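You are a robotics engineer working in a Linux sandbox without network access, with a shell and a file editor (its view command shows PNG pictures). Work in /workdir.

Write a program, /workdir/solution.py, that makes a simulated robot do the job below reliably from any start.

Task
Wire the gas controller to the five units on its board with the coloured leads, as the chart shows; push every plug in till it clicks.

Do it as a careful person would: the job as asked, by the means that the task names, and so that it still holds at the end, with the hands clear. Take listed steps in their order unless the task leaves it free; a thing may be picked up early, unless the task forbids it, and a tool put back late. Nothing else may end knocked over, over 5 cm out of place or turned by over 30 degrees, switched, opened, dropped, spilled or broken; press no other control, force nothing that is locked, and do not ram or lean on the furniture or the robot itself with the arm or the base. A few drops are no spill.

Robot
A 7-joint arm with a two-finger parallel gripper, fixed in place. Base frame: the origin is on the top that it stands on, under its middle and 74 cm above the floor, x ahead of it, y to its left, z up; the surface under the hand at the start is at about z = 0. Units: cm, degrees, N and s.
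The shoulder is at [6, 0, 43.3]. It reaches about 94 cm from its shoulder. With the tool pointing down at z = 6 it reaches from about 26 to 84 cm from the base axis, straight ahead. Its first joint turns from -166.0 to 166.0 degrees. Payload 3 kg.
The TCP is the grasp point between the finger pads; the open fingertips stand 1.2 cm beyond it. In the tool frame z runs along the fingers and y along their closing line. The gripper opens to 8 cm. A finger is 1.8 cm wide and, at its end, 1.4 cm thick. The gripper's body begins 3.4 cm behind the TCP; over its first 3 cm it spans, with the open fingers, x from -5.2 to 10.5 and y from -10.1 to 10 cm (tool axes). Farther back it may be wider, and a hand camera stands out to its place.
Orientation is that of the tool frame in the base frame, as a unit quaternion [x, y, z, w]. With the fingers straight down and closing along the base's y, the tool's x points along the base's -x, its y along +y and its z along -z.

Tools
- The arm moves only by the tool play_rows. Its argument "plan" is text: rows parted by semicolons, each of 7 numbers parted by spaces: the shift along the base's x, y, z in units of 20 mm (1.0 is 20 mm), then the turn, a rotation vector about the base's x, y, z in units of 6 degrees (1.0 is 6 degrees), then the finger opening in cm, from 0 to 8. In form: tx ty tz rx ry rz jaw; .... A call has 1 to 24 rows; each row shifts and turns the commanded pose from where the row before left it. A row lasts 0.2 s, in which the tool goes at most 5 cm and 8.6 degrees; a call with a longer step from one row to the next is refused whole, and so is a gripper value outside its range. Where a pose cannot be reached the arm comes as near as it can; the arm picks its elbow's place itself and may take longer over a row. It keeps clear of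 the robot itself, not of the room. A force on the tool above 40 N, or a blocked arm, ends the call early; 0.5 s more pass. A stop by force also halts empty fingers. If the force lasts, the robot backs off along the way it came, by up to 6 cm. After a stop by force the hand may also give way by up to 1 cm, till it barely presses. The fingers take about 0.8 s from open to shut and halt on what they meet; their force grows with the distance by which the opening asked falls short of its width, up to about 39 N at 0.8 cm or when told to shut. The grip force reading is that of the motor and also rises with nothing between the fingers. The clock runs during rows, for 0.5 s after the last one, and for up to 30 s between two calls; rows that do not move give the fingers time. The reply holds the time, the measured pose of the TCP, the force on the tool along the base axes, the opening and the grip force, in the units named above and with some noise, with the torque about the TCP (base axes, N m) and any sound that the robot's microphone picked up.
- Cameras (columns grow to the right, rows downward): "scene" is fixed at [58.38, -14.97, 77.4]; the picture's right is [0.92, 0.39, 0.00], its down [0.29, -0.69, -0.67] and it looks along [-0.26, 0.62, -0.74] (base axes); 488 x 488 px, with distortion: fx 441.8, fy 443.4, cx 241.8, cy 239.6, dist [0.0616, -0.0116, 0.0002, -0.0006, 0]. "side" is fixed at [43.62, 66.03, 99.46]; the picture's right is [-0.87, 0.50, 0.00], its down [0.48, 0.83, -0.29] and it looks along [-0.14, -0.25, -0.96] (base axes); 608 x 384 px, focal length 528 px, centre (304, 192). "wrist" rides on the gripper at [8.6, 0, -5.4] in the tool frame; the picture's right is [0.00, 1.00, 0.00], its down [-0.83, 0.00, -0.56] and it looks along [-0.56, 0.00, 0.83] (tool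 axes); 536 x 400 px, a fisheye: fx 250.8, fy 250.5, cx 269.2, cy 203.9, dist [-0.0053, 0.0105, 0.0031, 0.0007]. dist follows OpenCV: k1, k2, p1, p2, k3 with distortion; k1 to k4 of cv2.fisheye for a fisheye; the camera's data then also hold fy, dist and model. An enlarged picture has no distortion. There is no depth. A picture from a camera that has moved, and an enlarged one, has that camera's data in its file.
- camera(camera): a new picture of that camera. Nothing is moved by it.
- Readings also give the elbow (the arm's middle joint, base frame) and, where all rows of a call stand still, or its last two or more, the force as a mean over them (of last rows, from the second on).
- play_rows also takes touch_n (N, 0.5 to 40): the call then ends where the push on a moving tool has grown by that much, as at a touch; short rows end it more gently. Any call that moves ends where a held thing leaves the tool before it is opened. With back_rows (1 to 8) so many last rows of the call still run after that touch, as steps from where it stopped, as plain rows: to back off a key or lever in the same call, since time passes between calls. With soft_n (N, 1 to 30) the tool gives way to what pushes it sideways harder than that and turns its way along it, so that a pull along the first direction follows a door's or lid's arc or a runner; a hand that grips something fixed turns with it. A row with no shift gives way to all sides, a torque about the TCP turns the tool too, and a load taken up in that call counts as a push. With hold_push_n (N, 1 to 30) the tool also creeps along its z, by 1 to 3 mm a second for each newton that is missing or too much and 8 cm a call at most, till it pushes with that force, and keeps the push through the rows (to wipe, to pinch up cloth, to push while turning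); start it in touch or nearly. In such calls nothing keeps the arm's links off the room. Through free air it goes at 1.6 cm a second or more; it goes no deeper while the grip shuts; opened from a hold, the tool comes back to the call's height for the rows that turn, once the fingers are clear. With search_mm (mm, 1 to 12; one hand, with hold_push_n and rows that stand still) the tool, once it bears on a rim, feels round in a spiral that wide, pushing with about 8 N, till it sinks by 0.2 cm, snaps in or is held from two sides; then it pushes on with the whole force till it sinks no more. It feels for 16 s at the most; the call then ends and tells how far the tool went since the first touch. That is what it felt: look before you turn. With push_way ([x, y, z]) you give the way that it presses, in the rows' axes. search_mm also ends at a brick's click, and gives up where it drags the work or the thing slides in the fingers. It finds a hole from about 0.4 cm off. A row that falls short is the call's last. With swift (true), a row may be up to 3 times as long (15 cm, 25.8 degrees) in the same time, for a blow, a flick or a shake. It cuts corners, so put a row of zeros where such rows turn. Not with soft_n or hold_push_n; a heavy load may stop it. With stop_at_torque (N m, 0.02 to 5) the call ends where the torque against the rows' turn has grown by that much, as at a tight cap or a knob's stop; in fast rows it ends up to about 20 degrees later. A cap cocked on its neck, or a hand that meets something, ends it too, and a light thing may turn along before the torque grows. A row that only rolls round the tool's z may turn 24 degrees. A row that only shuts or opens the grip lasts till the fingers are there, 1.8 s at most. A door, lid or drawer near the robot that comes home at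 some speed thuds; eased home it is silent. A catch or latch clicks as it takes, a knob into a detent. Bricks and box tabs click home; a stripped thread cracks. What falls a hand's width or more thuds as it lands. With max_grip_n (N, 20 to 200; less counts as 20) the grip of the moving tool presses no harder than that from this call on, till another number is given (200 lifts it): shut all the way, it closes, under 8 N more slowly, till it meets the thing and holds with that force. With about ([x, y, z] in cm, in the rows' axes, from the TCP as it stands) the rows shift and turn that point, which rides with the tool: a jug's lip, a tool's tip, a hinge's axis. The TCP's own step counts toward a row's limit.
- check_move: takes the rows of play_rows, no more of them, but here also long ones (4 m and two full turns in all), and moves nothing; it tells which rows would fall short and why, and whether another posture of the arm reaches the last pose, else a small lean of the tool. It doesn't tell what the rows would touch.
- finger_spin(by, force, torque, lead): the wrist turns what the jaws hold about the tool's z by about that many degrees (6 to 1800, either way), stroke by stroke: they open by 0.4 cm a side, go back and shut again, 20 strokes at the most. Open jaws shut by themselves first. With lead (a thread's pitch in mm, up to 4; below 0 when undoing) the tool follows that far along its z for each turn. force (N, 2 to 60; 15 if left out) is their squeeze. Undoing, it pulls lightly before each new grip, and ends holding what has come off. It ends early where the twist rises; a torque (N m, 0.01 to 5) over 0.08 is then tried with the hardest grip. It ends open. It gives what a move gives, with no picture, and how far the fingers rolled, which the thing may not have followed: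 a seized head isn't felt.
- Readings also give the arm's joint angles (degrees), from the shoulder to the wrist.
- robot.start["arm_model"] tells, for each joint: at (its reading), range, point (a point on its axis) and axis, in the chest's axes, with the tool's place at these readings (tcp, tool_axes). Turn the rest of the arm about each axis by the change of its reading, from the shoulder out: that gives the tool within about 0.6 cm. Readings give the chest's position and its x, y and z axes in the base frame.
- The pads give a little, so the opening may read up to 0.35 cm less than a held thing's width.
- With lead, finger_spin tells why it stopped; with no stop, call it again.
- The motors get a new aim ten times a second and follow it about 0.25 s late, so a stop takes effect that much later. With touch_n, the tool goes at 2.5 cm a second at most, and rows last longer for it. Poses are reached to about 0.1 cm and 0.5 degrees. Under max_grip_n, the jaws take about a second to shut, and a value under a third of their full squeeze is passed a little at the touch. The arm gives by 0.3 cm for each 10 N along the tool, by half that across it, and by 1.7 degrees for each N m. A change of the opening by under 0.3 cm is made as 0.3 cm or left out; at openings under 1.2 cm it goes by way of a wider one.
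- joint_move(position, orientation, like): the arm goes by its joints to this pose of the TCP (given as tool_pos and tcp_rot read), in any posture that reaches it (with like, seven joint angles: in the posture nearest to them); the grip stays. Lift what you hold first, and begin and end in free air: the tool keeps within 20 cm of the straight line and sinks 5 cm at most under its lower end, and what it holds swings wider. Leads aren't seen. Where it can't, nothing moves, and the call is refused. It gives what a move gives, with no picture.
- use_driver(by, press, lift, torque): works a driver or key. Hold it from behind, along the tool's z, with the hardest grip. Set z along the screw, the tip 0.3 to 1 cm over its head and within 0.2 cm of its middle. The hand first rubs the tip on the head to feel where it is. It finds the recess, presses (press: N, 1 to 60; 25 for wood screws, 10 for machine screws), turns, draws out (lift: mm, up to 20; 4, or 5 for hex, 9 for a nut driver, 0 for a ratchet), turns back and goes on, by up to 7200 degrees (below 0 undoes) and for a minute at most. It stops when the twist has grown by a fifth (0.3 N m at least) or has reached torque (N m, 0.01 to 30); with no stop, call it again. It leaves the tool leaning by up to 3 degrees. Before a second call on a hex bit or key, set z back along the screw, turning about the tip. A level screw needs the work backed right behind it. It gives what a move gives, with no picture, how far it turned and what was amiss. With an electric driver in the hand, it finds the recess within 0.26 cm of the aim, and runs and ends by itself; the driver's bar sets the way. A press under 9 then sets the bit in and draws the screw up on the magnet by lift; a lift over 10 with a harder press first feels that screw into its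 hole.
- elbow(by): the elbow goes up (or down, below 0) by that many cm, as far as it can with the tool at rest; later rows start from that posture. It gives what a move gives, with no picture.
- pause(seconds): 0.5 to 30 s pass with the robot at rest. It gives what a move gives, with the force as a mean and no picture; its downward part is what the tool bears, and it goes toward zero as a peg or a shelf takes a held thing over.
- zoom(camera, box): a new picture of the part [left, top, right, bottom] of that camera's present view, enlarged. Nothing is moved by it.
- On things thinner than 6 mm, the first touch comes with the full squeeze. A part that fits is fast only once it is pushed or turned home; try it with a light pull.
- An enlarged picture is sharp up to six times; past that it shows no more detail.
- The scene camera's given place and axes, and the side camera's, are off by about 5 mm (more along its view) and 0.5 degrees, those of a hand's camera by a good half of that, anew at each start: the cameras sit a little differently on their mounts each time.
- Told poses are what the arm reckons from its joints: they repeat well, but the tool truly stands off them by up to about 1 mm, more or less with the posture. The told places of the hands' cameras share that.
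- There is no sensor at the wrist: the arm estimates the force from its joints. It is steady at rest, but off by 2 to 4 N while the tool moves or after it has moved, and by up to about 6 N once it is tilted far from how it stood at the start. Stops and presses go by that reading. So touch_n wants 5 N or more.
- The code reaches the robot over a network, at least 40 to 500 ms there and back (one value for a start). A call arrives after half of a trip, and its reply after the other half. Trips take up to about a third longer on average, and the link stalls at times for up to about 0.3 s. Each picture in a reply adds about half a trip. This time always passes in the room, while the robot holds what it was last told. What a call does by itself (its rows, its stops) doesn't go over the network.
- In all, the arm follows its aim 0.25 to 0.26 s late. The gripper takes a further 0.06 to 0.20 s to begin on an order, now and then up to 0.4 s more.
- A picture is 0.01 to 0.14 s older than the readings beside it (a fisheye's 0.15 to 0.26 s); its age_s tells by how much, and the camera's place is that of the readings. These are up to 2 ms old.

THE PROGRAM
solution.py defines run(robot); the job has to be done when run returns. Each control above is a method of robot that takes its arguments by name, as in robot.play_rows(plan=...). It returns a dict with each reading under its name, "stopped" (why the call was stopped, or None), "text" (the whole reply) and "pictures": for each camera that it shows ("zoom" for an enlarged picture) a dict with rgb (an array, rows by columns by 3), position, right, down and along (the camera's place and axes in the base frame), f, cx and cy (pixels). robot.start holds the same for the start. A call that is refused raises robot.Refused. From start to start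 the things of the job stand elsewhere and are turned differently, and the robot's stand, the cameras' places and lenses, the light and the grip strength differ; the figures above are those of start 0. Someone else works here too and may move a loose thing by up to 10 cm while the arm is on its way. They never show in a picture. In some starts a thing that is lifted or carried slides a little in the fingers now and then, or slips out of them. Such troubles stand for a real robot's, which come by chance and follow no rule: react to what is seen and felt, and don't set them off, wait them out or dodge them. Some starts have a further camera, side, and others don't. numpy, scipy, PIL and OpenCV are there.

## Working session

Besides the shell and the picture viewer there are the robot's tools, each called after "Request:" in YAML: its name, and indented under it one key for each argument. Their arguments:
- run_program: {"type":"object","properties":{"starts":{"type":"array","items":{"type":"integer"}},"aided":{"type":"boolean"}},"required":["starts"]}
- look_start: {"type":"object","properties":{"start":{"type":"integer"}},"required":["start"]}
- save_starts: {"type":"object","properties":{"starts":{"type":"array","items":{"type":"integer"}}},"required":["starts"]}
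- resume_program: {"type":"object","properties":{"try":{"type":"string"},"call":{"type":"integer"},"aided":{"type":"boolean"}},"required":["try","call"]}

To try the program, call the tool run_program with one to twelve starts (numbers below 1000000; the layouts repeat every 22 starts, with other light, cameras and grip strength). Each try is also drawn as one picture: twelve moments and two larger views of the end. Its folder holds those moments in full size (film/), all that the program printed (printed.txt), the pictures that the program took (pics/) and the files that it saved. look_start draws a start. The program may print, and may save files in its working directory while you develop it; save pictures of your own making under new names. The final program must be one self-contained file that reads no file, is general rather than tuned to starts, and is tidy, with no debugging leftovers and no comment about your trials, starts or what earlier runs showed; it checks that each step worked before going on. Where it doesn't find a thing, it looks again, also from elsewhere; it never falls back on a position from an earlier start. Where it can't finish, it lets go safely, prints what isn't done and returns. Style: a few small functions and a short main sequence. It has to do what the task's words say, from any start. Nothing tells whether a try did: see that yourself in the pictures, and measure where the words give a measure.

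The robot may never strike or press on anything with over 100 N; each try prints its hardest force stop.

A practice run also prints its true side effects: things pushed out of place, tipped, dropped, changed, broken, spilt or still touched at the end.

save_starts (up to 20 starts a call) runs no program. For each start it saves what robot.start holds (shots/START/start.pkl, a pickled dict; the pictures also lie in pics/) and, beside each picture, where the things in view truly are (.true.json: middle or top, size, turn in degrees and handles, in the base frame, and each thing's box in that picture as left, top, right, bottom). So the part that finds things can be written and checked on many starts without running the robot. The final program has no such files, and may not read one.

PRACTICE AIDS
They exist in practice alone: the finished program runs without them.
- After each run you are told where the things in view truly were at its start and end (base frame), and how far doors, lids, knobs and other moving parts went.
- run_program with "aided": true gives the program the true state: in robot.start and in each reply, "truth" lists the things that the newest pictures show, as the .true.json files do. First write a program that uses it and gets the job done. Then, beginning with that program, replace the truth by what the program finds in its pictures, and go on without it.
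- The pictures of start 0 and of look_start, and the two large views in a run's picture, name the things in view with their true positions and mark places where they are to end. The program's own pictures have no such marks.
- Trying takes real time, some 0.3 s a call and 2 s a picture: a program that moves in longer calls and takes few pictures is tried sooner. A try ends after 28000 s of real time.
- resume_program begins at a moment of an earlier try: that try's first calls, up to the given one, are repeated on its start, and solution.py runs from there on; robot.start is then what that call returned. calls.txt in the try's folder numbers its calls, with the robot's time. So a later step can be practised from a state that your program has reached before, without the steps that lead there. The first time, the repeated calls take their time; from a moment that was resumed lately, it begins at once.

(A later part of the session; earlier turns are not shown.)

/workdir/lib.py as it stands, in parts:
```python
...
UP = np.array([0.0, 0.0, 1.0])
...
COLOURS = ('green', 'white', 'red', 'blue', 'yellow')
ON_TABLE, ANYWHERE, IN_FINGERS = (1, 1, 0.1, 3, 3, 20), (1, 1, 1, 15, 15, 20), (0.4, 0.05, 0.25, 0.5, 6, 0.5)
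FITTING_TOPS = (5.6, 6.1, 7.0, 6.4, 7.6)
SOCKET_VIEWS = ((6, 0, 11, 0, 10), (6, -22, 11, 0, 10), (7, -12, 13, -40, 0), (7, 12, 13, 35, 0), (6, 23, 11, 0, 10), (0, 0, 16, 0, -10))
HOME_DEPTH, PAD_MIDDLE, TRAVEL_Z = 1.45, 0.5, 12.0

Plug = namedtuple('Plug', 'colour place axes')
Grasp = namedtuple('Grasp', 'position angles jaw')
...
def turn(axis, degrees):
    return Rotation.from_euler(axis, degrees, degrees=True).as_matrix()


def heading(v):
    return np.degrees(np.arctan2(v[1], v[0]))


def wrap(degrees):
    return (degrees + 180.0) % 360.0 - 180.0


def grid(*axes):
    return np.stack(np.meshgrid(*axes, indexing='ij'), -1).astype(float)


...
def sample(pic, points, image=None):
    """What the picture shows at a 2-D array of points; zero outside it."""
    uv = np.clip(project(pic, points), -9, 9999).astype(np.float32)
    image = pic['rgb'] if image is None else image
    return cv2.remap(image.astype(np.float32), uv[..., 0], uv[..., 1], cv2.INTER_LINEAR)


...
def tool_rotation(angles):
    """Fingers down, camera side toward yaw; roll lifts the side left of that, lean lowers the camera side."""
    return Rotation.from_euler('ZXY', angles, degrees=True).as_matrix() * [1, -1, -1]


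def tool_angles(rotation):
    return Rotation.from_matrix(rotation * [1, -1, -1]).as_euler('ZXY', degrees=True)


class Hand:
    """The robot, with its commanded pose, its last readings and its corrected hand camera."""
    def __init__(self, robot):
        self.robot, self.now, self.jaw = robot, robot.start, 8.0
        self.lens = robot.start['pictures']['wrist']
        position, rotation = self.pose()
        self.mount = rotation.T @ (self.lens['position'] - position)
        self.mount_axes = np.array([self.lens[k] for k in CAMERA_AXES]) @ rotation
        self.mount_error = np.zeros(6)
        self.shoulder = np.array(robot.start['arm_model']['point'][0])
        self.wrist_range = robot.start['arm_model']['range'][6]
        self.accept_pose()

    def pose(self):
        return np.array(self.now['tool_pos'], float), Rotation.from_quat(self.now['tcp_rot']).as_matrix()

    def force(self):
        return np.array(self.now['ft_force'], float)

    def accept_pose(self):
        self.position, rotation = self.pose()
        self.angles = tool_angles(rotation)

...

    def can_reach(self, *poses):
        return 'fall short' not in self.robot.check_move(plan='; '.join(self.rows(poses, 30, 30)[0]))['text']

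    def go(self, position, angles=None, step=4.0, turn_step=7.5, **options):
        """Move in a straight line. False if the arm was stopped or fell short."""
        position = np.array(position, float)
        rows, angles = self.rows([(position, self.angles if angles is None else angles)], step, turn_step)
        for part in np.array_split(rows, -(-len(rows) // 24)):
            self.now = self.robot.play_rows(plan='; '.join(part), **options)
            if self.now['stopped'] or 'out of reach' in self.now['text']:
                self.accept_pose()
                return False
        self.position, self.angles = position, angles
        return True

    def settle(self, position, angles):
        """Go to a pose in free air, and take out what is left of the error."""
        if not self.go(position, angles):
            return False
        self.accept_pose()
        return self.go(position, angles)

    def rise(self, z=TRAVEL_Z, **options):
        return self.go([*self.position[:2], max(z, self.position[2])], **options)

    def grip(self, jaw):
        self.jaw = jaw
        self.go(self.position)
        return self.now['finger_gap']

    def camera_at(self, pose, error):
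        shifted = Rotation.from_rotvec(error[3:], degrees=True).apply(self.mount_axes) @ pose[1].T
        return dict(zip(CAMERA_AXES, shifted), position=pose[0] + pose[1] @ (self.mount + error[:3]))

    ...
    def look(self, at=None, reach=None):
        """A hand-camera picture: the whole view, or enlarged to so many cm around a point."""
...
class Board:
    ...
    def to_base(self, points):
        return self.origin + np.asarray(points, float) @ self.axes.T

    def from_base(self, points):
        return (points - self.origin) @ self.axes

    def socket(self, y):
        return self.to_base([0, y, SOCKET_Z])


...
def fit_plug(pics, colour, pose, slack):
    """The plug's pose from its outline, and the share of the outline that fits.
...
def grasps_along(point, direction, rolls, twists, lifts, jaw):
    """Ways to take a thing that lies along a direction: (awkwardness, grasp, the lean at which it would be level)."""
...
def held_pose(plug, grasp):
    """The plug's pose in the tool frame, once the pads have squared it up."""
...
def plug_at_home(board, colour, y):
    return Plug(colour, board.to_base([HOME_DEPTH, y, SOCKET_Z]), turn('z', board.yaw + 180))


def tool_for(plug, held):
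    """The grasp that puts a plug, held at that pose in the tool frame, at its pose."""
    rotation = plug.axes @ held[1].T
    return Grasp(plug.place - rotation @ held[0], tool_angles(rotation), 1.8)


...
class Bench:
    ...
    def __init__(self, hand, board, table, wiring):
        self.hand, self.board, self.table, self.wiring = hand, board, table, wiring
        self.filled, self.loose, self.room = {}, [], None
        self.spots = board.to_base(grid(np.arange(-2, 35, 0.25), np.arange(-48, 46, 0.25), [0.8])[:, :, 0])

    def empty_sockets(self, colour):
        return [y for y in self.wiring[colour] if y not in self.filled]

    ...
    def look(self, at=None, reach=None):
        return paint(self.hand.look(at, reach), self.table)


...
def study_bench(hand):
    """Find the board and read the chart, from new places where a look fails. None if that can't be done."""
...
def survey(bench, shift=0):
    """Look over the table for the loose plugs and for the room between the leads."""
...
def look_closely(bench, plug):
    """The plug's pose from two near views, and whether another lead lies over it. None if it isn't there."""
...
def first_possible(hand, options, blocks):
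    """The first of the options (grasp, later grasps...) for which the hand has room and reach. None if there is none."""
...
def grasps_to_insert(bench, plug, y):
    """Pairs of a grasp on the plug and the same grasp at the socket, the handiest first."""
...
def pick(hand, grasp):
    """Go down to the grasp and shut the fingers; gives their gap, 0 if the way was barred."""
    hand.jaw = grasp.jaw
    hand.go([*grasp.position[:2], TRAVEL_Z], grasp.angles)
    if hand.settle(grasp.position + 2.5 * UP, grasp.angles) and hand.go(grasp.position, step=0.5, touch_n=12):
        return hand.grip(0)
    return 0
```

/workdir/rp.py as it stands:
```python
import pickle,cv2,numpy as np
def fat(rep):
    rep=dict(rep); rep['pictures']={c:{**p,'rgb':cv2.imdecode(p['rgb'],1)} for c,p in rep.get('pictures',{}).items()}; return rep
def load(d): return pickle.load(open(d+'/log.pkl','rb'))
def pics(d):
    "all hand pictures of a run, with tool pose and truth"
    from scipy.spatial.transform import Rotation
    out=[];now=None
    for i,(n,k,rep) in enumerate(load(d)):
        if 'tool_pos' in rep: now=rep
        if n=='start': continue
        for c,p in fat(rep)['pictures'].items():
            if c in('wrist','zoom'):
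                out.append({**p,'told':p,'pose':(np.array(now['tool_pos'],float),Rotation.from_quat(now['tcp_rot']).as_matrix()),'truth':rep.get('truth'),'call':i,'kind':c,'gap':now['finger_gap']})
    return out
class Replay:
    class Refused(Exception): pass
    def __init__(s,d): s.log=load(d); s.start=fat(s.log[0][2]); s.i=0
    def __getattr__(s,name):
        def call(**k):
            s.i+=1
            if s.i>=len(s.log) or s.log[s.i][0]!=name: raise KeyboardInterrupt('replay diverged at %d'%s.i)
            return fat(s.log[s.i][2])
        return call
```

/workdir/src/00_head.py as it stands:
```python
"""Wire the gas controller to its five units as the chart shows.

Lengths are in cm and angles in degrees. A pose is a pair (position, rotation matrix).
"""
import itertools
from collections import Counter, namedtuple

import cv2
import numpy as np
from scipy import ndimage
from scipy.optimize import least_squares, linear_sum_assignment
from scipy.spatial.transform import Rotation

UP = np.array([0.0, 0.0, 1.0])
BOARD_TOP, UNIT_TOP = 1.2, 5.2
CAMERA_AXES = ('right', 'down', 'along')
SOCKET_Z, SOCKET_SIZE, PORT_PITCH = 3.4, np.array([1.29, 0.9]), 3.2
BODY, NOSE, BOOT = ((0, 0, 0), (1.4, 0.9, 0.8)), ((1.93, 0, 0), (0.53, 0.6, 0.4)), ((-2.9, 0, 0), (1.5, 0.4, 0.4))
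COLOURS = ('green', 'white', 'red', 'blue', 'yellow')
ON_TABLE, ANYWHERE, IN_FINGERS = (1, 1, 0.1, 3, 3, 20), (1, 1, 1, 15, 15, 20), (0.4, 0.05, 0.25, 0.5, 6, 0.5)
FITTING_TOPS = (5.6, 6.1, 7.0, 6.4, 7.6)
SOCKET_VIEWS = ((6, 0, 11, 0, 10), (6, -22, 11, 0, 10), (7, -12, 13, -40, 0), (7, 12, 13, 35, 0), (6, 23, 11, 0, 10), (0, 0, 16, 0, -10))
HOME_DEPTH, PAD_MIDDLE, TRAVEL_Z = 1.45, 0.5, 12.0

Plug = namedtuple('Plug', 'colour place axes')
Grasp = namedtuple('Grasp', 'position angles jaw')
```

```bash
cd /workdir && head -80 runs/012_start3/printed.txt | sed "s/'stops so far[^]]*\]//; s/'mean force: [^']*', //; s/the tool went since the first touch/went/" | cut -c1-200 | head -66
```

```text
[20.06 45.17  0.  ] 0.16886210391948844 [-25.55 -16.56  14.96  22.46  30.04] dict_keys(['green', 'white', 'red', 'blue', 'yellow']) [0.92 0.91 0.92 0.9  0.93]
loose [('g', 20, 10), ('g', 23, -37), ('y', 19, 25), ('w', 14, 18), ('w', 14, -29), ('b', 5, 24), ('b', 4, -23), ('y', 17, -22), ('r', 11, 29), ('r', 10, -18)]
close m1.00 cov False blue err [ 0.22 -0.01  0.07] yaw 1.5 pitch -0.4 90 z 0.8
grasp [-89.46 -12.     7.59] gap 1.73 pos err [-0.04 -0.06  0.05] [0.8 2.  2.7]
 assumed blue err [ 0.21 -0.02 -0.1 ] yaw 0.0 pitch 0.4 91 z 11.0
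 measured m1.00 blue err [ 0.06 -0.08 -0.07] yaw 0.0 pitch 0.3 91 z 11.0
 pre (0, 0) 54.6 [23.43, 60.14, 4.46] F [0.1, 0.0, 2.1] gap 1.7 j7 -128.2   []
 PUSH 58.6 [-0.2  -0.12 -0.02] [1.9 2.7 1.2] ['went: [-0.78, -0.01, 0.06]', 'heard: snap', 'stopped in row 10: it sank and bears again, or is held from two sides; the commanded pose is now the measure
 rest [-0.2  -0.13 -0.02] [0.4 2.5 1.2]
 open [-0.2  -0.13 -0.04] [0.6 2.  1. ] 2.21
 up True [0.5 3.1 0. ]
loose [('g', 20, 10), ('w', 14, -29), ('g', 23, -37), ('w', 14, 18), ('y', 20, 25), ('b', 4, -21), ('r', 11, 29), ('y', 16, -22), ('r', 10, -18)]
close m0.99 cov False blue err [-0.12 -0.01  0.2 ] yaw -1.3 pitch -0.6 90 z 0.8
grasp [66.67 12.    7.38] gap 1.73 pos err [0.03 0.07 0.23] [ 0.1 -0.3  3.7]
 assumed blue err [-0.12 -0.1   0.2 ] yaw -0.9 pitch 0.1 91 z 10.6
 measured m1.00 blue err [ 0.1  -0.11 -0.1 ] yaw -1.0 pitch 0.3 91 z 10.6
 pre (0, 0) 91.4 [23.63, 48.37, 4.6] F [-0.7, 1.5, 1.9] gap 1.7 j7 -91.7   []
 PUSH 97.8 [-0.03 -0.16  0.37] [1.4 1.1 1.2] ['went: [-1.2, -0.14, 0.39]', 'stopped in row 10: it sank and bears again, or is held from two sides; the commanded pose is now the measured one']
 rest [-0.03 -0.16  0.37] [1.3 1.7 1.6]
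 open [-0.04 -0.16  0.36] [0.3 1.4 1.6] 2.19
 up True [-0.3  1.7 -0.5]
loose [('g', 23, -38), ('g', 21, 10), ('w', 14, 18), ('w', 14, -29), ('y', 19, 25), ('r', 11, 30), ('r', 10, -18), ('y', 17, -22)]
close m1.00 cov False red err [ 0.26  0.08 -0.1 ] yaw 0.5 pitch -0.5 90 z 0.8
grasp [-90.47   0.     7.51] gap 1.73 pos err [ 0.03 -0.07 -0.16] [-0.6  1.3  2.4]
 assumed red err [ 0.2  -0.07 -0.14] yaw 0.9 pitch 0.2 91 z 11.1
 measured m1.00 red err [-0.08 -0.09 -0.26] yaw 0.9 pitch -6.7 91 z 11.1
 pre (0.25, 0) 134.0 [23.51, 67.87, 4.2] F [-0.6, -0.8, 1.4] gap 1.73 j7 -92.9   []
 PUSH 139.2 [-0.21 -0.12 -0.04] [2.4 0.6 1.2] ['went: [-1.11, -0.31, 0.0]', 'heard: snap', 'stopped in row 10: it sank and bears again, or is held from two sides; the commanded pose is now the measure
 rest [-0.21 -0.12 -0.04] [1.9 0.5 1.2]
 open [-0.21 -0.12 -0.04] [2.1 0.2 1.1] 2.23
 up True [0.  0.9 1.2]
loose [('w', 14, 18), ('g', 23, -37), ('y', 20, 25), ('w', 14, -29), ('y', 17, -22), ('g', 21, 10), ('r', 10, -16)]
close m0.92 cov False red err [-0.11 -0.07 -0.06] yaw -0.3 pitch 0.7 90 z 0.8
grasp [80.73  7.    8.66] gap 1.73 pos err [-0.02  0.07 -0.03] [0.3 0.3 1.9]
 assumed red err [-0.12 -0.   -0.1 ] yaw -0.5 pitch -0.4 89 z 11.1
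 measured m0.97 red err [-0.24 -0.07 -0.24] yaw -0.4 pitch -7.2 89 z 11.1
 pre (0, 0.25) 170.8 [23.54, 45.28, 5.16] F [-0.5, -5.6, 28.7] gap 1.7 j7 -90.1   []
 PUSH 182.0 [1.08 0.28 1.3 ] [0.3 0.6 1.3] ['went: [-0.52, 0.2, 0.56]', 'heard: snap', 
 rest [1.08 0.28 1.3 ] [-0.4  0.2  1.3]
 open [1.08 0.28 1.3 ] [-1.   0.3  1.6] 2.23
 up True [-2.  -0.6  0.2]
loose [('y', 20, 26), ('g', 23, -37), ('w', 14, -28), ('w', 14, 19), ('g', 21, 10), ('y', 16, -22)]
close m0.73 cov False white err [-0.02 -0.11 -0.52] yaw -0.8 pitch -0.6 90 z 0.8
grasp [85.23  0.   -0.61] gap 1.73 pos err [-0.    0.06  0.01] [-0.7  2.6  2. ]
 assumed white err [-0.03  0.   -0.47] yaw 0.2 pitch -0.3 90 z 11.4
 measured m0.88 white err [ 0.11 -0.07 -0.09] yaw 0.4 pitch 2.1 90 z 11.4
 pre (-0.3, -0.2) 215.0 [23.58, 19.36, 4.26] F [-0.6, -0.8, -0.1] gap 1.73 j7 -23.5   []
 PUSH 222.6 [-0.13 -0.13 -0.41] [ 2.7 -0.7  0.1] ['went: [-1.09, 0.2, -0.26]', 'heard: snap', 
 rest [-0.13 -0.13 -0.41] [ 2.1 -0.9  0.6]
 open [-0.13 -0.13 -0.41] [ 1.3 -0.8  0.6] 2.23
 up True [ 0.4 -0.5  0.7]
loose [('w', 17, 14), ('g', 21, 10), ('g', 23, -37), ('y', 17, -22), ('y', 19, 25)]
close m0.99 cov False white err [ 0.22 -0.08 -0.06] yaw 1.2 pitch 0.3 90 z 0.8
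grasp [-79.79   0.     8.32] gap 1.7 pos err [-0.4   0.1   0.25] [-8.1 -0.3  9.7]
 assumed white err [ 0.02 -0.03 -0.23] yaw 0.4 pitch 0.1 96 z 10.9
 measured m0.81 white err [ 0.15 -0.08 -0.05] yaw 0.4 pitch 6.5 96 z 10.9
 pre (0, -0.3) 256.6 [23.27, 42.0, 4.4] F [0.0, 1.0, -0.9] gap 1.7 j7 -87.4   []
 PUSH 261.9 [-0.27 -0.17 -0.25] [-0.2  1.4  0.4] ['went: [-1.16, -0.12, 0.04]', 'heard: snap', 
 rest [-0.27 -0.17 -0.26] [-0.6  1.5  0.4]
 open [-0.26 -0.18 -0.26] [-0.1  1.1  0.7] 2.21
 up True [-0.3  1.1 -0.9]
loose [('g', 23, -37), ('y', 19, 26), ('y', 17, -22), ('g', 21, 10)]
close m0.79 cov False yellow err [0.3  0.17 0.2 ] yaw 0.3 pitch -1.4 90 z 0.8
grasp [-92.72   0.     6.57] gap 1.7 pos err [-0.07 -0.02 -0.08] [0.1 1.6 1.7]
 assumed yellow err [0.32 0.   0.24] yaw 0.1 pitch 0.0 91 z 10.7
 measured m1.00 yellow err [-0.   -0.06  0.03] yaw 0.1 pitch -0.1 91 z 10.7
```

View /workdir/runs/012_start3/film.png

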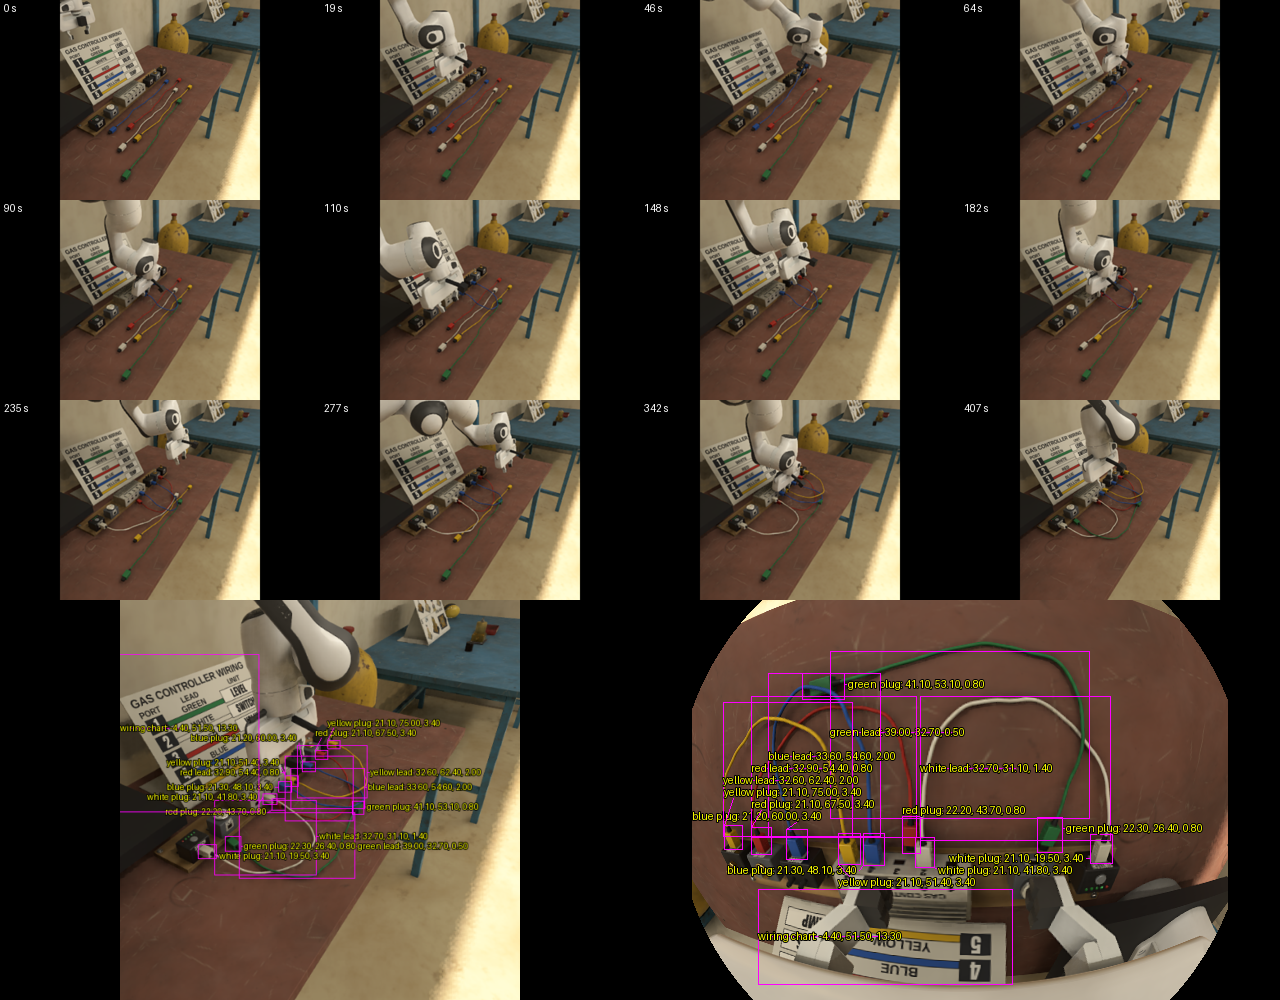

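```bash
cd /workdir && python - <<'E'
import rp,numpy as np
np.set_printoptions(precision=2,suppress=True,linewidth=200)
L=rp.load('runs/012_start3'); k=0
for i,(n,a,r) in enumerate(L):
    if n=='zoom' and k<22:
        k+=1; p=L[i-1][2]; pic=r['pictures']['zoom']
        print(i,len(L[i-1][1].get('plan','').split(';')),p['time'],r.get('time'),np.array(r.get('tool_pos',[0,0,0]))-p['tool_pos'],pic.get('age_s'),np.array(r['tcp_rot'])-p['tcp_rot'] if 'tcp_rot' in r else list(r))
print(L[i-1][2]['text'][:300])
E
```

```text
4 7 8.9 None [-27.08 -44.03 -10.94] 0.209 ['stopped', 'text', '1.47 times; it has an f, cx and cy of its own', 'truth', 'pictures']
6 6 10.8 None [-27.07 -21.99 -11.08] 0.192 ['stopped', 'text', '1.48 times; it has an f, cx and cy of its own', 'truth', 'pictures']
8 6 12.7 None [-28.1  -26.17 -12.96] 0.205 ['stopped', 'text', '1.74 times; it has an f, cx and cy of its own', 'truth', 'pictures']
10 10 15.3 None [-28.16 -60.96 -12.96] 0.183 ['stopped', 'text', '1.72 times; it has an f, cx and cy of its own', 'truth', 'pictures']
12 5 17.0 None [-27.02 -67.06 -10.96] 0.183 ['stopped', 'text', '1.46 times; it has an f, cx and cy of its own', 'truth', 'pictures']
14 7 19.0 None [-21.06 -43.97 -15.9 ] 0.206 ['stopped', 'text', '1.71 times; it has an f, cx and cy of its own', 'truth', 'pictures']
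18 9 23.7 None [-34.09 -49.22 -26.05] 0.207 ['stopped', 'text', '1.69 times; it has an f, cx and cy of its own', 'truth', 'pictures']
27 11 35.4 None [-28.99 -62.67 -11.92] 0.211 ['stopped', 'text', '3.68 times; it has an f, cx and cy of its own', 'truth', 'pictures']
29 3 36.6 None [-28.95 -71.59 -11.9 ] 0.201 ['stopped', 'text', '3.84 times; it has an f, cx and cy of its own', 'truth', 'pictures']
38 13 49.4 None [-26.76 -60.12 -11.97] 0.193 ['stopped', 'text', '3.59 times; it has an f, cx and cy of its own', 'truth', 'pictures']
56 3 72.3 None [-29.17 -19.75 -11.97] 0.186 ['stopped', 'text', '3.85 times; it has an f, cx and cy of its own', 'truth', 'pictures']
58 3 74.3 None [-29.14 -28.66 -11.99] 0.202 ['stopped', 'text', '3.85 times; it has an f, cx and cy of its own', 'truth', 'pictures']
67 10 86.5 None [-26.8  -48.5  -12.06] 0.205 ['stopped', 'text', '3.66 times; it has an f, cx and cy of its own', 'truth', 'pictures']
85 11 113.7 None [-29.07 -62.64 -12.03] 0.189 ['stopped', 'text', '2.97 times; it has an f, cx and cy of its own', 'truth', 'pictures']
87 3 115.1 None [-28.94 -71.59 -11.96] 0.206 ['stopped', 'text', '3.54 times; it has an f, cx and cy of its own', 'truth', 'pictures']
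96 13 128.8 None [-26.77 -67.57 -11.84] 0.213 ['stopped', 'text', '3.50 times; it has an f, cx and cy of its own', 'truth', 'pictures']
114 2 152.0 None [-29.1  -24.72 -12.01] 0.188 ['stopped', 'text', '3.60 times; it has an f, cx and cy of its own', 'truth', 'pictures']
116 3 153.4 None [-29.11 -33.72 -12.  ] 0.182 ['stopped', 'text', '3.57 times; it has an f, cx and cy of its own', 'truth', 'pictures']
125 11 165.7 None [-26.77 -45.31 -12.01] 0.211 ['stopped', 'text', '3.54 times; it has an f, cx and cy of its own', 'truth', 'pictures']
143 3 195.7 None [-31.33 -14.76 -12.07] 0.21 ['stopped', 'text', '3.48 times; it has an f, cx and cy of its own', 'truth', 'pictures']
145 3 197.0 None [-31.17 -23.78 -11.93] 0.2 ['stopped', 'text', '3.22 times; it has an f, cx and cy of its own', 'truth', 'pictures']
154 12 209.6 None [-26.92 -19.6  -11.99] 0.209 ['stopped', 'text', '3.56 times; it has an f, cx and cy of its own', 'truth', 'pictures']
3.79 times; it has an f, cx and cy of its own
```

```bash
cd /workdir && python - <<'E'
from lib import *; import rp
np.set_printoptions(precision=2,suppress=True,linewidth=200)
R=rp.Replay('runs/012_start3'); h=Hand(R); k=0
for p in rp.pics('runs/012_start3'):
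    if p['kind']=='zoom' and k<16:
        k+=1; c=h.camera_at(p['pose'],np.zeros(6))
        print(p['call'],p['position']-c['position'],np.degrees(np.cross(c['along'],p['along'])),p['age_s'])
E
```

```text
4 [-0.02 -0.02 -0.  ] [-0.05  0.18  0.04] 0.209
6 [-0.03  0.01 -0.  ] [-0.03  0.1   0.03] 0.192
8 [-0.02  0.02 -0.01] [0.02 0.18 0.07] 0.205
10 [-0.06 -0.05 -0.02] [-0.04  0.22 -0.06] 0.183
12 [-0.02 -0.02  0.04] [-0.   0.1  0. ] 0.183
14 [-0.01  0.03  0.01] [-0.11  0.15  0.05] 0.206
18 [ 0.02  0.03 -0.01] [-0.01  0.21  0.1 ] 0.207
27 [-0.02 -0.01  0.02] [-0.02  0.14  0.01] 0.211
29 [0.01 0.01 0.02] [ 0.01  0.15 -0.01] 0.201
38 [ 0.    0.02 -0.03] [-0.03  0.21  0.03] 0.193
56 [-0.04  0.03  0.01] [-0.05  0.09  0.02] 0.186
58 [-0.02  0.01 -0.01] [-0.05  0.08  0.02] 0.202
67 [ 0.01 -0.02 -0.01] [-0.07  0.11  0.06] 0.205
85 [-0.03  0.   -0.03] [-0.05  0.14  0.02] 0.189
87 [0.01 0.04 0.03] [-0.02  0.16  0.01] 0.206
96 [ 0.   -0.02  0.04] [-0.02  0.1   0.02] 0.213
```

```bash
cd /workdir && python - <<'E'
p='/workdir/src/20_hand.py'; s=open(p).read()
s=s.replace("""        for part in np.array_split(rows, -(-len(rows) // 24)):
            self.now = self.robot.play_rows(plan='; '.join(part), **options)
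            if self.now['stopped'] or 'out of reach' in self.now['text']:
                self.accept_pose()
                return False
        self.position, self.angles = position, angles
        return True
""","""        rows += self.still(2)
        if not all(self.play(part, **options) for part in np.array_split(rows, -(-len(rows) // 24))):
            self.accept_pose()
            return False
        self.position, self.angles = position, angles
        return True
""")
s=s.replace("""    def can_reach(self""","""    def still(self, count):
        return ['0 0 0 0 0 0 %.2f' % self.jaw] * count

    def play(self, rows, **options):
        self.now = self.robot.play_rows(plan='; '.join(rows), **options)
        self.snaps += 'snap' in self.now['text']
        return not self.now['stopped'] and 'out of reach' not in self.now['text']

    def can_reach(self""")
s=s.replace("self.robot, self.now, self.jaw = robot, robot.start, 8.0","self.robot, self.now, self.jaw, self.snaps = robot, robot.start, 8.0, 0")
s=s.replace("""    def grip(self, jaw):
        self.jaw = jaw
        self.go(self.position)
        return self.now['finger_gap']
""","""    def push(self, way, force, **options):
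        \"\"\"Press along a direction, then give way until the arm is no longer strained.\"\"\"
        rest = self.force()
        self.play(self.still(10), hold_push_n=force, push_way=[float(v) for v in way], **options)
        for _ in range(4):
            strain = self.force() - rest
            if np.linalg.norm(strain) > 5:
                self.go(self.position + strain * GIVE)
        self.accept_pose()

    def gap(self):
        return self.now['finger_gap']

    def grip(self, jaw):
        self.jaw = jaw
        self.play(self.still(4))
        return self.gap()
""")
open(p,'w').write(s)
p='/workdir/src/00_head.py'; s=open(p).read()
s=s.replace("(0.4, 0.05, 0.25, 0.5, 6, 0.5)","(0.4, 0.1, 0.25, 0.5, 1.5, 0.5)")
s=s.replace("HOME_DEPTH, PAD_MIDDLE, TRAVEL_Z = 1.45, 0.5, 12.0\n","HOME_DEPTH, PAD_MIDDLE, TRAVEL_Z, LEAD_LENGTH = 1.45, 0.5, 12.0, 45.0\nFLAT_GAP, SIDE_GAP = 1.72, 1.52\nGIVE = np.array([0.015, 0.015, 0.025])\n")
open(p,'w').write(s)
p='/workdir/src/55_look.py'; s=open(p).read()
s+='''

def trace_cord(pic, plug):
    """Points along the plug's cord, 1 cm apart from its boot on, each with the cord's direction there."""
    point, way, found = plug.place - 1.9 * plug.axes[:, 0], heading(-plug.axes[:, 0]), []
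    for step in range(36):
        ways = way + np.arange(-32, 33, 4)
        rays = np.stack([np.cos(np.radians(ways)), np.sin(np.radians(ways)), 0 * ways], 1)
        level = np.array([*point[:2], max(0.25, plug.place[2] - 0.1 * step)])
        seen = sample(pic, level + rays[:, None] * np.arange(0.8, 2.6, 0.1)[:, None], pic[plug.colour]).mean(1)
        best = ndimage.gaussian_filter1d(seen, 1.0).argmax()
        if seen[best] < 0.25:
            break
        found.append((level, rays[best]))
        point, way = level + rays[best], ways[best]
    return found


def measure_hold(bench, colour, held):
    """The pose of the held plug in the tool frame. None if the fingers don't hold it properly."""
    if abs(bench.hand.gap() - FLAT_GAP) > 0.1:
        return None
    position, rotation = bench.hand.pose()
    guess = position + rotation @ held[0], rotation @ held[1]
    (place, axes), match = fit_plug([bench.look(guess[0], 2.8)], colour, guess, IN_FINGERS)
    note('hold', colour, 'm%.2f' % match, (place - guess[0]) @ guess[1], err=Plug(colour, place, axes))
    if match < 0.5:
        return None
    return held_pose(Plug(colour, place, axes), Grasp(position, tool_angles(rotation), 0))
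'''
open(p,'w').write(s)
E
cat >> src/60_act.py <<'E'


def let_go(hand, jaw=3.0):
    """Open the fingers a little and draw them straight up."""
    hand.grip(jaw)
    hand.go(hand.position + 2.5 * UP, step=0.6)
    hand.rise()


def free_spot(bench, plug, least=0.0):
    """An open place on the table for the plug: near it, but at least so far off, and not toward its nose."""
    spots, (x, y, _) = bench.spots, np.moveaxis(bench.board.from_base(bench.spots), -1, 0)
    move, reach = spots - plug.place, np.linalg.norm(spots - bench.hand.shoulder, axis=-1)
    distance = np.linalg.norm(move, axis=-1)
    faults = [13 - x, x - 25, -32 - y, y - 24, 32 - reach, reach - 72, least - distance, (move @ plug.axes[:, 0]) / 3]
    faults += [np.linalg.norm(spots - home.place, axis=-1) - 0.8 * LEAD_LENGTH
               for home in bench.filled.values() if home.colour == plug.colour]
    score = np.minimum(bench.room, 3.5) - 0.1 * distance - np.maximum(faults, 0).sum(0)
    return spots[np.unravel_index(score.argmax(), score.shape)]


def set_down(bench, plug, grasp):
    """Lay the held plug on an open place, turned as it lay."""
    hand, spot = bench.hand, free_spot(bench, plug)
    target = spot + grasp.position - plug.place
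    hand.rise(step=2)
    hand.go([*target[:2], TRAVEL_Z], grasp.angles * [1, 0, 1], step=3)
    hand.go(target + 0.5 * UP, step=1, touch_n=12)
    let_go(hand)


def turn_over(bench, plug, grasp, attempt):
    """Roll a held plug that lay on its side and let it tip onto its broad face."""
    hand, spot = bench.hand, free_spot(bench, plug)
    hand.rise(step=2)
    hand.go([*spot[:2], TRAVEL_Z], grasp.angles * [1, 0, 1], step=3)
    blocks, options = bench.blocks(but=plug), []
    for z, roll in itertools.product(np.arange(6, 10, 0.5), (50, -50)):
        options.append((z + 4 * ((roll > 0) == attempt % 2), Grasp(np.array([*spot[:2], z]), hand.angles + [0, roll, 0], 3)))
    found = first_possible(hand, [o[1:] for o in sorted(options, key=lambda o: o[0])], blocks)
    note('turn over', found and found[0][:2])
    if found:
        hand.go(hand.position, found[0].angles)
        hand.go(found[0].position, step=1, touch_n=12)
    else:
        hand.go([*spot[:2], 5])
    hand.grip(4)
    hand.go(hand.position - 2.5 * tool_rotation(hand.angles)[:, 2], step=1)
    hand.rise()


def tow(bench, plug):
    """Draw a plug that can't be taken where it lies onto an open place, by its cord. False if there is no hold."""
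    hand, board, options = bench.hand, bench.board, []
    x, y, _ = board.from_base(plug.place - 10 * plug.axes[:, 0])
    hand.go(board.to_base([np.clip(x - 3, 10, 18), np.clip(y, -26, 22), 15]), (board.yaw, 0, -18))
    pic = bench.look()
    cord = trace_cord(pic, plug)
    for length, (point, way) in enumerate(cord):
        between = point + grid(np.arange(-1.2, 1.3, 0.2), np.arange(-1.3, 1.4, 0.2), [0])[:, :, 0] @ turn('z', heading(way)).T
        if np.mean(sample(pic, between, pic['lead'] - pic[plug.colour]) > 0.6) < 0.01:
            for cost, grasp, _ in grasps_along(np.array([*point[:2], 0.85]), -way, (0,), (0, 25, -25), (0, 0.12), 2.0):
                options.append((cost + length / 2 + 3 * (length < 2), grasp, length))
    options.sort(key=lambda o: o[0])
    found = first_possible(hand, (o[1:2] for o in options), bench.blocks())
    tow.dbg = pic, cord
    if not found:
        note('tow: no hold', len(cord), len(options))
        return False
    grasp, length = next(o[1:] for o in options if o[1] is found[0])
    gap = pick(hand, grasp)
    spot = free_spot(bench, plug, least=6)
    note('tow', length, 'gap', gap, 'to', board.from_base(spot))
    if gap > 0.15:
        way = (spot - plug.place) / np.linalg.norm(spot - plug.place)
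        target = spot + cord[length][1] * min(length + 2, 6) + way * max(length - 4, 0)
        hand.go(hand.position + 3 * UP, step=1.5)
        hand.go([*target[:2], hand.position[2]], step=1, touch_n=8)
        x, y, _ = board.from_base(hand.position)
        hand.go(board.to_base([min(x, 28), y, hand.position[2]]), step=2)
        hand.go(hand.position - 2 * UP, step=1, touch_n=12)
    let_go(hand, 2.0)
    return True


def push_home(bench, end):
    """Push the held plug from in front of its socket until it clicks. True if it is home."""
    hand, out, snaps = bench.hand, bench.board.axes[:, 0], bench.hand.snaps
    for options in ({'search_mm': 4}, {}):
        hand.push(-out, 30, **options)
        miss = (hand.pose()[0] - end.position) @ bench.board.axes
        note(' push', options, miss, hand.force(), hand.snaps - snaps)
        if hand.snaps > snaps and miss[0] < 0.4:
            return True
    return False


def insert(bench, colour, y, held):
    """Carry the held plug to a socket and push it home. True if it clicked in."""
    hand, board = bench.hand, bench.board
    out, along = board.axes.T[:2]
    end = tool_for(plug_at_home(board, colour, y), held)
    hand.rise(step=2)
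    for nudge in (0, 0.2, -0.2):
        hand.go([*(end.position + 6 * out)[:2], TRAVEL_Z], end.angles, step=3)
        held = measure_hold(bench, colour, held)
        if held is None or not -0.6 < (held[0] @ held[1])[0] < 1.2:
            return False
        end = tool_for(plug_at_home(board, colour, y), held)
        start = end.position + 2.7 * out + bench.side_error * along + nudge * UP
        if (hand.go(start + 3 * UP, end.angles) and hand.go(start, step=0.6, touch_n=12)
                and hand.settle(start, end.angles)):
            hand.go(start - 1.2 * out, step=0.3, touch_n=8)
            if push_home(bench, end):
                bench.side_error += ((hand.pose()[0] - end.position) @ along - bench.side_error) / min(len(bench.filled) + 1, 3)
                return True
            hand.go(start, step=0.5)
        else:
            note(' blocked', hand.now['stopped'], hand.force())
        hand.rise(step=2)
    return False


def connect(bench, plug, y, attempt):
    """Put a loose plug into a socket, or else leave it better placed for the next attempt."""
    hand, seen = bench.hand, look_closely(bench, plug)
    if seen is None:
        note('not there', look_closely.dbg[1])
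        return
    bench.loose = [other for other in bench.loose if other is not plug] + [seen[0]]
    plug, covered = seen
    note('close', plug.colour, 'm%.2f' % look_closely.dbg[1], 'covered' * int(covered), err=plug)
    found = not covered and first_possible(hand, grasps_to_insert(bench, plug, y), bench.blocks(but=plug))
    if not found:
        tow(bench, plug)
        return
    grasp = found[0]
    gap = pick(hand, grasp)
    note('grasp', grasp.angles - [bench.board.yaw, 0, 0], 'gap', gap, hand.force())
    if gap < 1:
        let_go(hand)
    elif abs(gap - SIDE_GAP) < 0.1:
        turn_over(bench, plug, grasp, attempt)
    elif gap < FLAT_GAP + 0.1 and insert(bench, plug.colour, y, held_pose(plug, Grasp(hand.pose()[0], grasp.angles, gap))):
        bench.filled[y] = plug_at_home(bench.board, plug.colour, y)
        let_go(hand, 2.1)
    elif hand.gap() > 0.3:
        set_down(bench, plug, grasp)
E
sed -i 's/self.filled, self.loose, self.room = {}, \[\], None/self.filled, self.loose, self.room, self.side_error = {}, [], None, 0.0/' src/55_look.py
cat > src/70_main.py <<'E'


# ---------------------------------------------------------------- the job

def socket_for(bench, plug):
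    """Of a lead's two plugs, the one farther along the board goes to the socket farther along."""
    sockets, y = bench.empty_sockets(plug.colour), bench.board.from_base(plug.place)[1]
    others = [bench.board.from_base(p.place)[1] for p in bench.loose if p.colour == plug.colour and p is not plug]
    return sockets[-1] if y > np.mean(others or sockets) else sockets[0]


def next_plug(bench, attempts):
    """Finish a lead before the next, go from the board outward, and put off what has given trouble."""
    def order(plug):
        y = socket_for(bench, plug)
        out = min(bench.board.from_base(p.place)[0] for p in bench.loose if p.colour == plug.colour)
        begun = len(bench.empty_sockets(plug.colour)) == 1
        return (0 if begun else out + 5) + np.linalg.norm(plug.place - bench.board.socket(y)) / 20 + 2 * attempts[y] ** 2

    plug = min(bench.loose, key=order)
    return plug, socket_for(bench, plug)


def run(robot):
    hand = Hand(robot)
    bench = study_bench(hand)
    if bench is None:
        print('Not done: the board or the chart could not be made out; no lead is connected.')
        return
    note('board', bench.board.origin, round(bench.board.yaw, 2), hand.mount_error)
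    attempts = Counter()
    for turn_number in range(24):
        if len(bench.filled) == 10:
            break
        survey(bench, shift=(0, 3, -3)[turn_number % 3])
        note('loose', *['%s(%.0f,%.0f)' % (p.colour[0], *bench.board.from_base(p.place)[:2]) for p in bench.loose],
             '' if len(bench.loose) + len(bench.filled) == 10 else 'MISSING')
        if bench.loose:
            plug, y = next_plug(bench, attempts)
            note('== %s to %.0f' % (plug.colour, y), attempts[y])
            connect(bench, plug, y, attempts[y])
            attempts[y] += 1
    hand.grip(8)
    hand.rise()
    hand.go(bench.board.to_base([16, 0, 28]), (bench.board.yaw, 0, 0))
    missing = [colour for colour in COLOURS if bench.empty_sockets(colour)]
    print('Not done: these leads are not fully connected: ' + ', '.join(missing) if missing else 'All five leads are connected.')
E
cat > dev.py <<'E'


# ---- development recorder
import pickle, traceback
np.set_printoptions(precision=2,suppress=True,linewidth=200)
REC=[]
def note(*a,err=None):
    r=REC[0]; s=' '.join(str(x) for x in a)
    if err is not None:
        T=[t for t in r.log[-1][2].get('truth',[]) if t['name']==err.colour+' plug']
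        if T:
            t=min(T,key=lambda t:np.linalg.norm(t['centre']-err.place))
            s+=' err %s yaw %.1f pitch %.1f/%s z%s'%(((err.place+.33*err.axes[:,0]-t['centre'])@turn('z',heading(err.axes[:,0]))).round(2),wrap(heading(err.axes[:,0])-t['yaw']-90),np.degrees(np.arcsin(err.axes[2,0])),t['tilt'],t['centre'][2])
    r.notes.append('%d %s'%(len(r.log)-1,s))
class Rec:
    def __init__(s, robot):
        s.r=robot; s.start=robot.start; s.Refused=robot.Refused; s.log=[('start',{},s.slim(robot.start))]; s.notes=[]
    def slim(s,rep):
        rep=dict(rep); rep['pictures']={c:{**p,'rgb':cv2.imencode('.png',np.ascontiguousarray(p['rgb']))[1]} for c,p in rep.get('pictures',{}).items()}; return rep
    def __getattr__(s,name):
        def call(**k):
            rep=getattr(s.r,name)(**k); s.log.append((name,k,s.slim(rep)))
            if rep.get('stopped') or 'out of reach' in rep['text'] and name!='check_move': note('   !',rep.get('stopped') or [l for l in rep['text'].split('\n') if 'reach' in l][0][50:150],rep['ft_force'],np.round(rep['tool_pos'],1))
            if 'heard' in rep['text'] and 'heard: snap\n' not in rep['text']+'\n': note('   ',[l for l in rep['text'].split('\n') if 'heard' in l])
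            return rep
        return call
_run=run
def run(robot):
    rec=Rec(robot); REC[:]=[rec]
    try: _run(rec)
    except Exception: print(traceback.format_exc()[-700:])
    finally: pickle.dump(rec.log,open('log.pkl','wb')); open('notes.txt','w').write('\n'.join(rec.notes)+'\n')
E
cat > mk.sh <<'E'
cd /workdir; (cat src/*; echo; echo 'def note(*a,**k): print(*a)') > lib.py; cat src/* $1 dev.py > solution.py; python -m py_compile solution.py
E
sh mk.sh
```

```text
(no output)
```

Request:
run_program:
  starts: [3,20,13]
  aided: true

```text
start 3: the program ran to its end; ended at 720 s after 444 calls; force stops 0; side effects: none; picture: runs/013_start3/film.png
truly, at the start (base frame, cm): white lead middle [34.0, 39.9, 0.3]; white plug middle [34.2, 16.0, 0.8], turned -179.0 degrees; white plug middle [33.7, 63.8, 0.8], turned 1.0 degrees; green lead middle [41.8, 31.2, 0.3]; green plug middle [43.2, 7.4, 0.8], turned -177.0 degrees; green plug middle [40.3, 55.1, 0.8], turned 3.0 degrees; blue lead middle [24.7, 45.2, 0.3]; blue plug middle [24.5, 21.3, 0.8], turned 179.0 degrees; blue plug middle [25.0, 69.1, 0.8], turned -1.0 degrees; red lead middle [30.3, 50.8, 0.3]; red plug middle [30.0, 27.0, 0.8], turned 179.0 degrees; red plug middle [30.7, 74.7, 0.8], turned -1.0 degrees; yellow lead middle [38.1, 46.8, 0.3]; yellow plug middle [36.6, 22.9, 0.8], turned 176.0 degrees; yellow plug middle [39.6, 70.6, 0.8], turned -4.0 degrees; wiring chart middle [-4.4, 51.5, 13.3], turned 86.0 degrees
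truly, at the end (base frame, cm): white lead middle [32.1, 33.1, 1.6]; white plug middle [21.1, 19.5, 3.4], turned 91.0 degrees; white plug middle [21.2, 41.9, 3.4], turned 92.0 degrees; green lead middle [33.7, 33.2, 1.7]; green plug middle [21.1, 28.5, 3.5], turned 90.0 degrees; green plug middle [21.1, 38.6, 3.4], turned 91.0 degrees; blue lead middle [32.9, 51.0, 1.8]; blue plug middle [21.2, 48.1, 3.4], turned 88.0 degrees; blue plug middle [21.2, 59.9, 3.4], turned 88.0 degrees; red lead middle [32.1, 54.4, 1.4]; red plug middle [21.2, 45.0, 3.4], turned 90.0 degrees; red plug middle [21.1, 67.5, 3.4], turned 89.0 degrees; yellow lead middle [32.6, 62.6, 1.8]; yellow plug middle [21.1, 51.4, 3.5], turned 90.0 degrees; yellow plug middle [21.1, 75.0, 3.4], turned 90.0 degrees; wiring chart middle [-4.4, 51.5, 13.3], turned 86.0 degrees
All five leads are connected.

start 20: the program ran to its end; ended at 1115 s after 775 calls; force stops 0; side effects: none; picture: runs/013_start20/film.png
truly, at the start (base frame, cm): white lead middle [40.0, -31.5, 0.3]; white plug middle [16.1, -29.9, 0.8], turned 86.0 degrees; white plug middle [63.8, -33.0, 0.8], turned -93.0 degrees; green lead middle [54.5, -39.8, 0.4]; green plug middle [30.6, -39.9, 0.8], turned 86.0 degrees; green plug middle [78.3, -38.4, 0.8], turned -86.0 degrees; blue lead middle [44.1, -29.4, 0.7]; blue plug middle [21.9, -24.8, 0.8], turned 90.0 degrees; blue plug middle [65.1, -28.1, 0.9], turned -57.0 degrees; red lead middle [51.6, -25.5, 0.4]; red plug middle [28.2, -23.0, 0.8], turned 70.0 degrees; red plug middle [75.4, -25.7, 0.8], turned -92.0 degrees; yellow lead middle [36.8, -40.4, 0.3]; yellow plug middle [13.2, -43.6, 0.8], turned 98.0 degrees; yellow plug middle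 [60.5, -37.3, 0.8], turned -82.0 degrees
truly, at the end (base frame, cm): white lead middle [34.4, -30.8, 1.6]; white plug middle [19.6, -21.2, 3.4], turned 2.0 degrees; white plug middle [41.8, -21.2, 3.5], turned -1.0 degrees; green lead middle [38.3, -31.1, 1.8]; green plug middle [28.5, -21.2, 3.4], turned 1.0 degrees; green plug middle [38.6, -21.2, 3.4], turned -1.0 degrees; blue lead middle [51.2, -31.3, 1.5]; blue plug middle [48.3, -21.2, 3.4], turned 2.0 degrees; blue plug middle [60.0, -21.1, 3.4], turned 0.0 degrees; red lead middle [54.5, -31.8, 1.7]; red plug middle [45.0, -21.2, 3.4], turned -1.0 degrees; red plug middle [67.5, -21.1, 3.4], turned 0.0 degrees; yellow lead middle [58.2, -29.4, 2.4]; yellow plug middle [51.4, -21.1, 3.4], turned -1.0 degrees; yellow plug middle [74.9, -21.2, 3.4], turned -3.0 degrees; wiring chart middle [49.2, 4.2, 13.3], turned 3.0 degrees
All five leads are connected.

start 13: the program ran to its end; ended at 602 s after 446 calls; force stops 0; side effects: none; picture: runs/013_start13/film.png
truly, at the start (base frame, cm): white lead middle [35.9, 33.0, 0.3]; white plug middle [33.7, 9.4, 0.8], turned 177.0 degrees; white plug middle [34.6, 56.4, 0.8], turned 16.0 degrees; green lead middle [43.8, 40.0, 0.3]; green plug middle [40.6, 16.3, 0.8], turned 172.0 degrees; green plug middle [47.0, 63.6, 0.8], turned -8.0 degrees; blue lead middle [25.6, 44.7, 0.3]; blue plug middle [25.2, 20.8, 0.8], turned 179.0 degrees; blue plug middle [25.9, 68.6, 0.8], turned -1.0 degrees; red lead middle [29.7, 53.7, 0.3]; red plug middle [30.3, 29.8, 0.8], turned -178.0 degrees; red plug middle [29.0, 77.6, 0.8], turned 2.0 degrees; yellow lead middle [32.5, 41.3, 0.9]; yellow plug middle [31.3, 17.8, 0.9], turned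 -170.0 degrees; yellow plug middle [38.7, 64.1, 0.8], turned -12.0 degrees
truly, at the end (base frame, cm): white lead middle [29.3, 34.0, 1.9]; white plug middle [21.1, 19.5, 3.4], turned 90.0 degrees; white plug middle [21.2, 41.8, 3.4], turned 92.0 degrees; green lead middle [33.6, 32.3, 1.6]; green plug middle [21.1, 28.5, 3.4], turned 90.0 degrees; green plug middle [21.1, 38.6, 3.4], turned 90.0 degrees; blue lead middle [27.1, 49.6, 4.6]; blue plug middle [21.2, 48.2, 3.4], turned 91.0 degrees; blue plug middle [21.1, 60.0, 3.4], turned 89.0 degrees; red lead middle [32.6, 55.6, 1.3]; red plug middle [21.2, 45.0, 3.4], turned 91.0 degrees; red plug middle [21.1, 67.5, 3.4], turned 90.0 degrees; yellow lead middle [28.1, 58.2, 4.1]; yellow plug middle [21.1, 51.4, 3.4], turned 88.0 degrees; yellow plug middle [21.1, 75.0, 3.4], turned 89.0 degrees
All five leads are connected.
```

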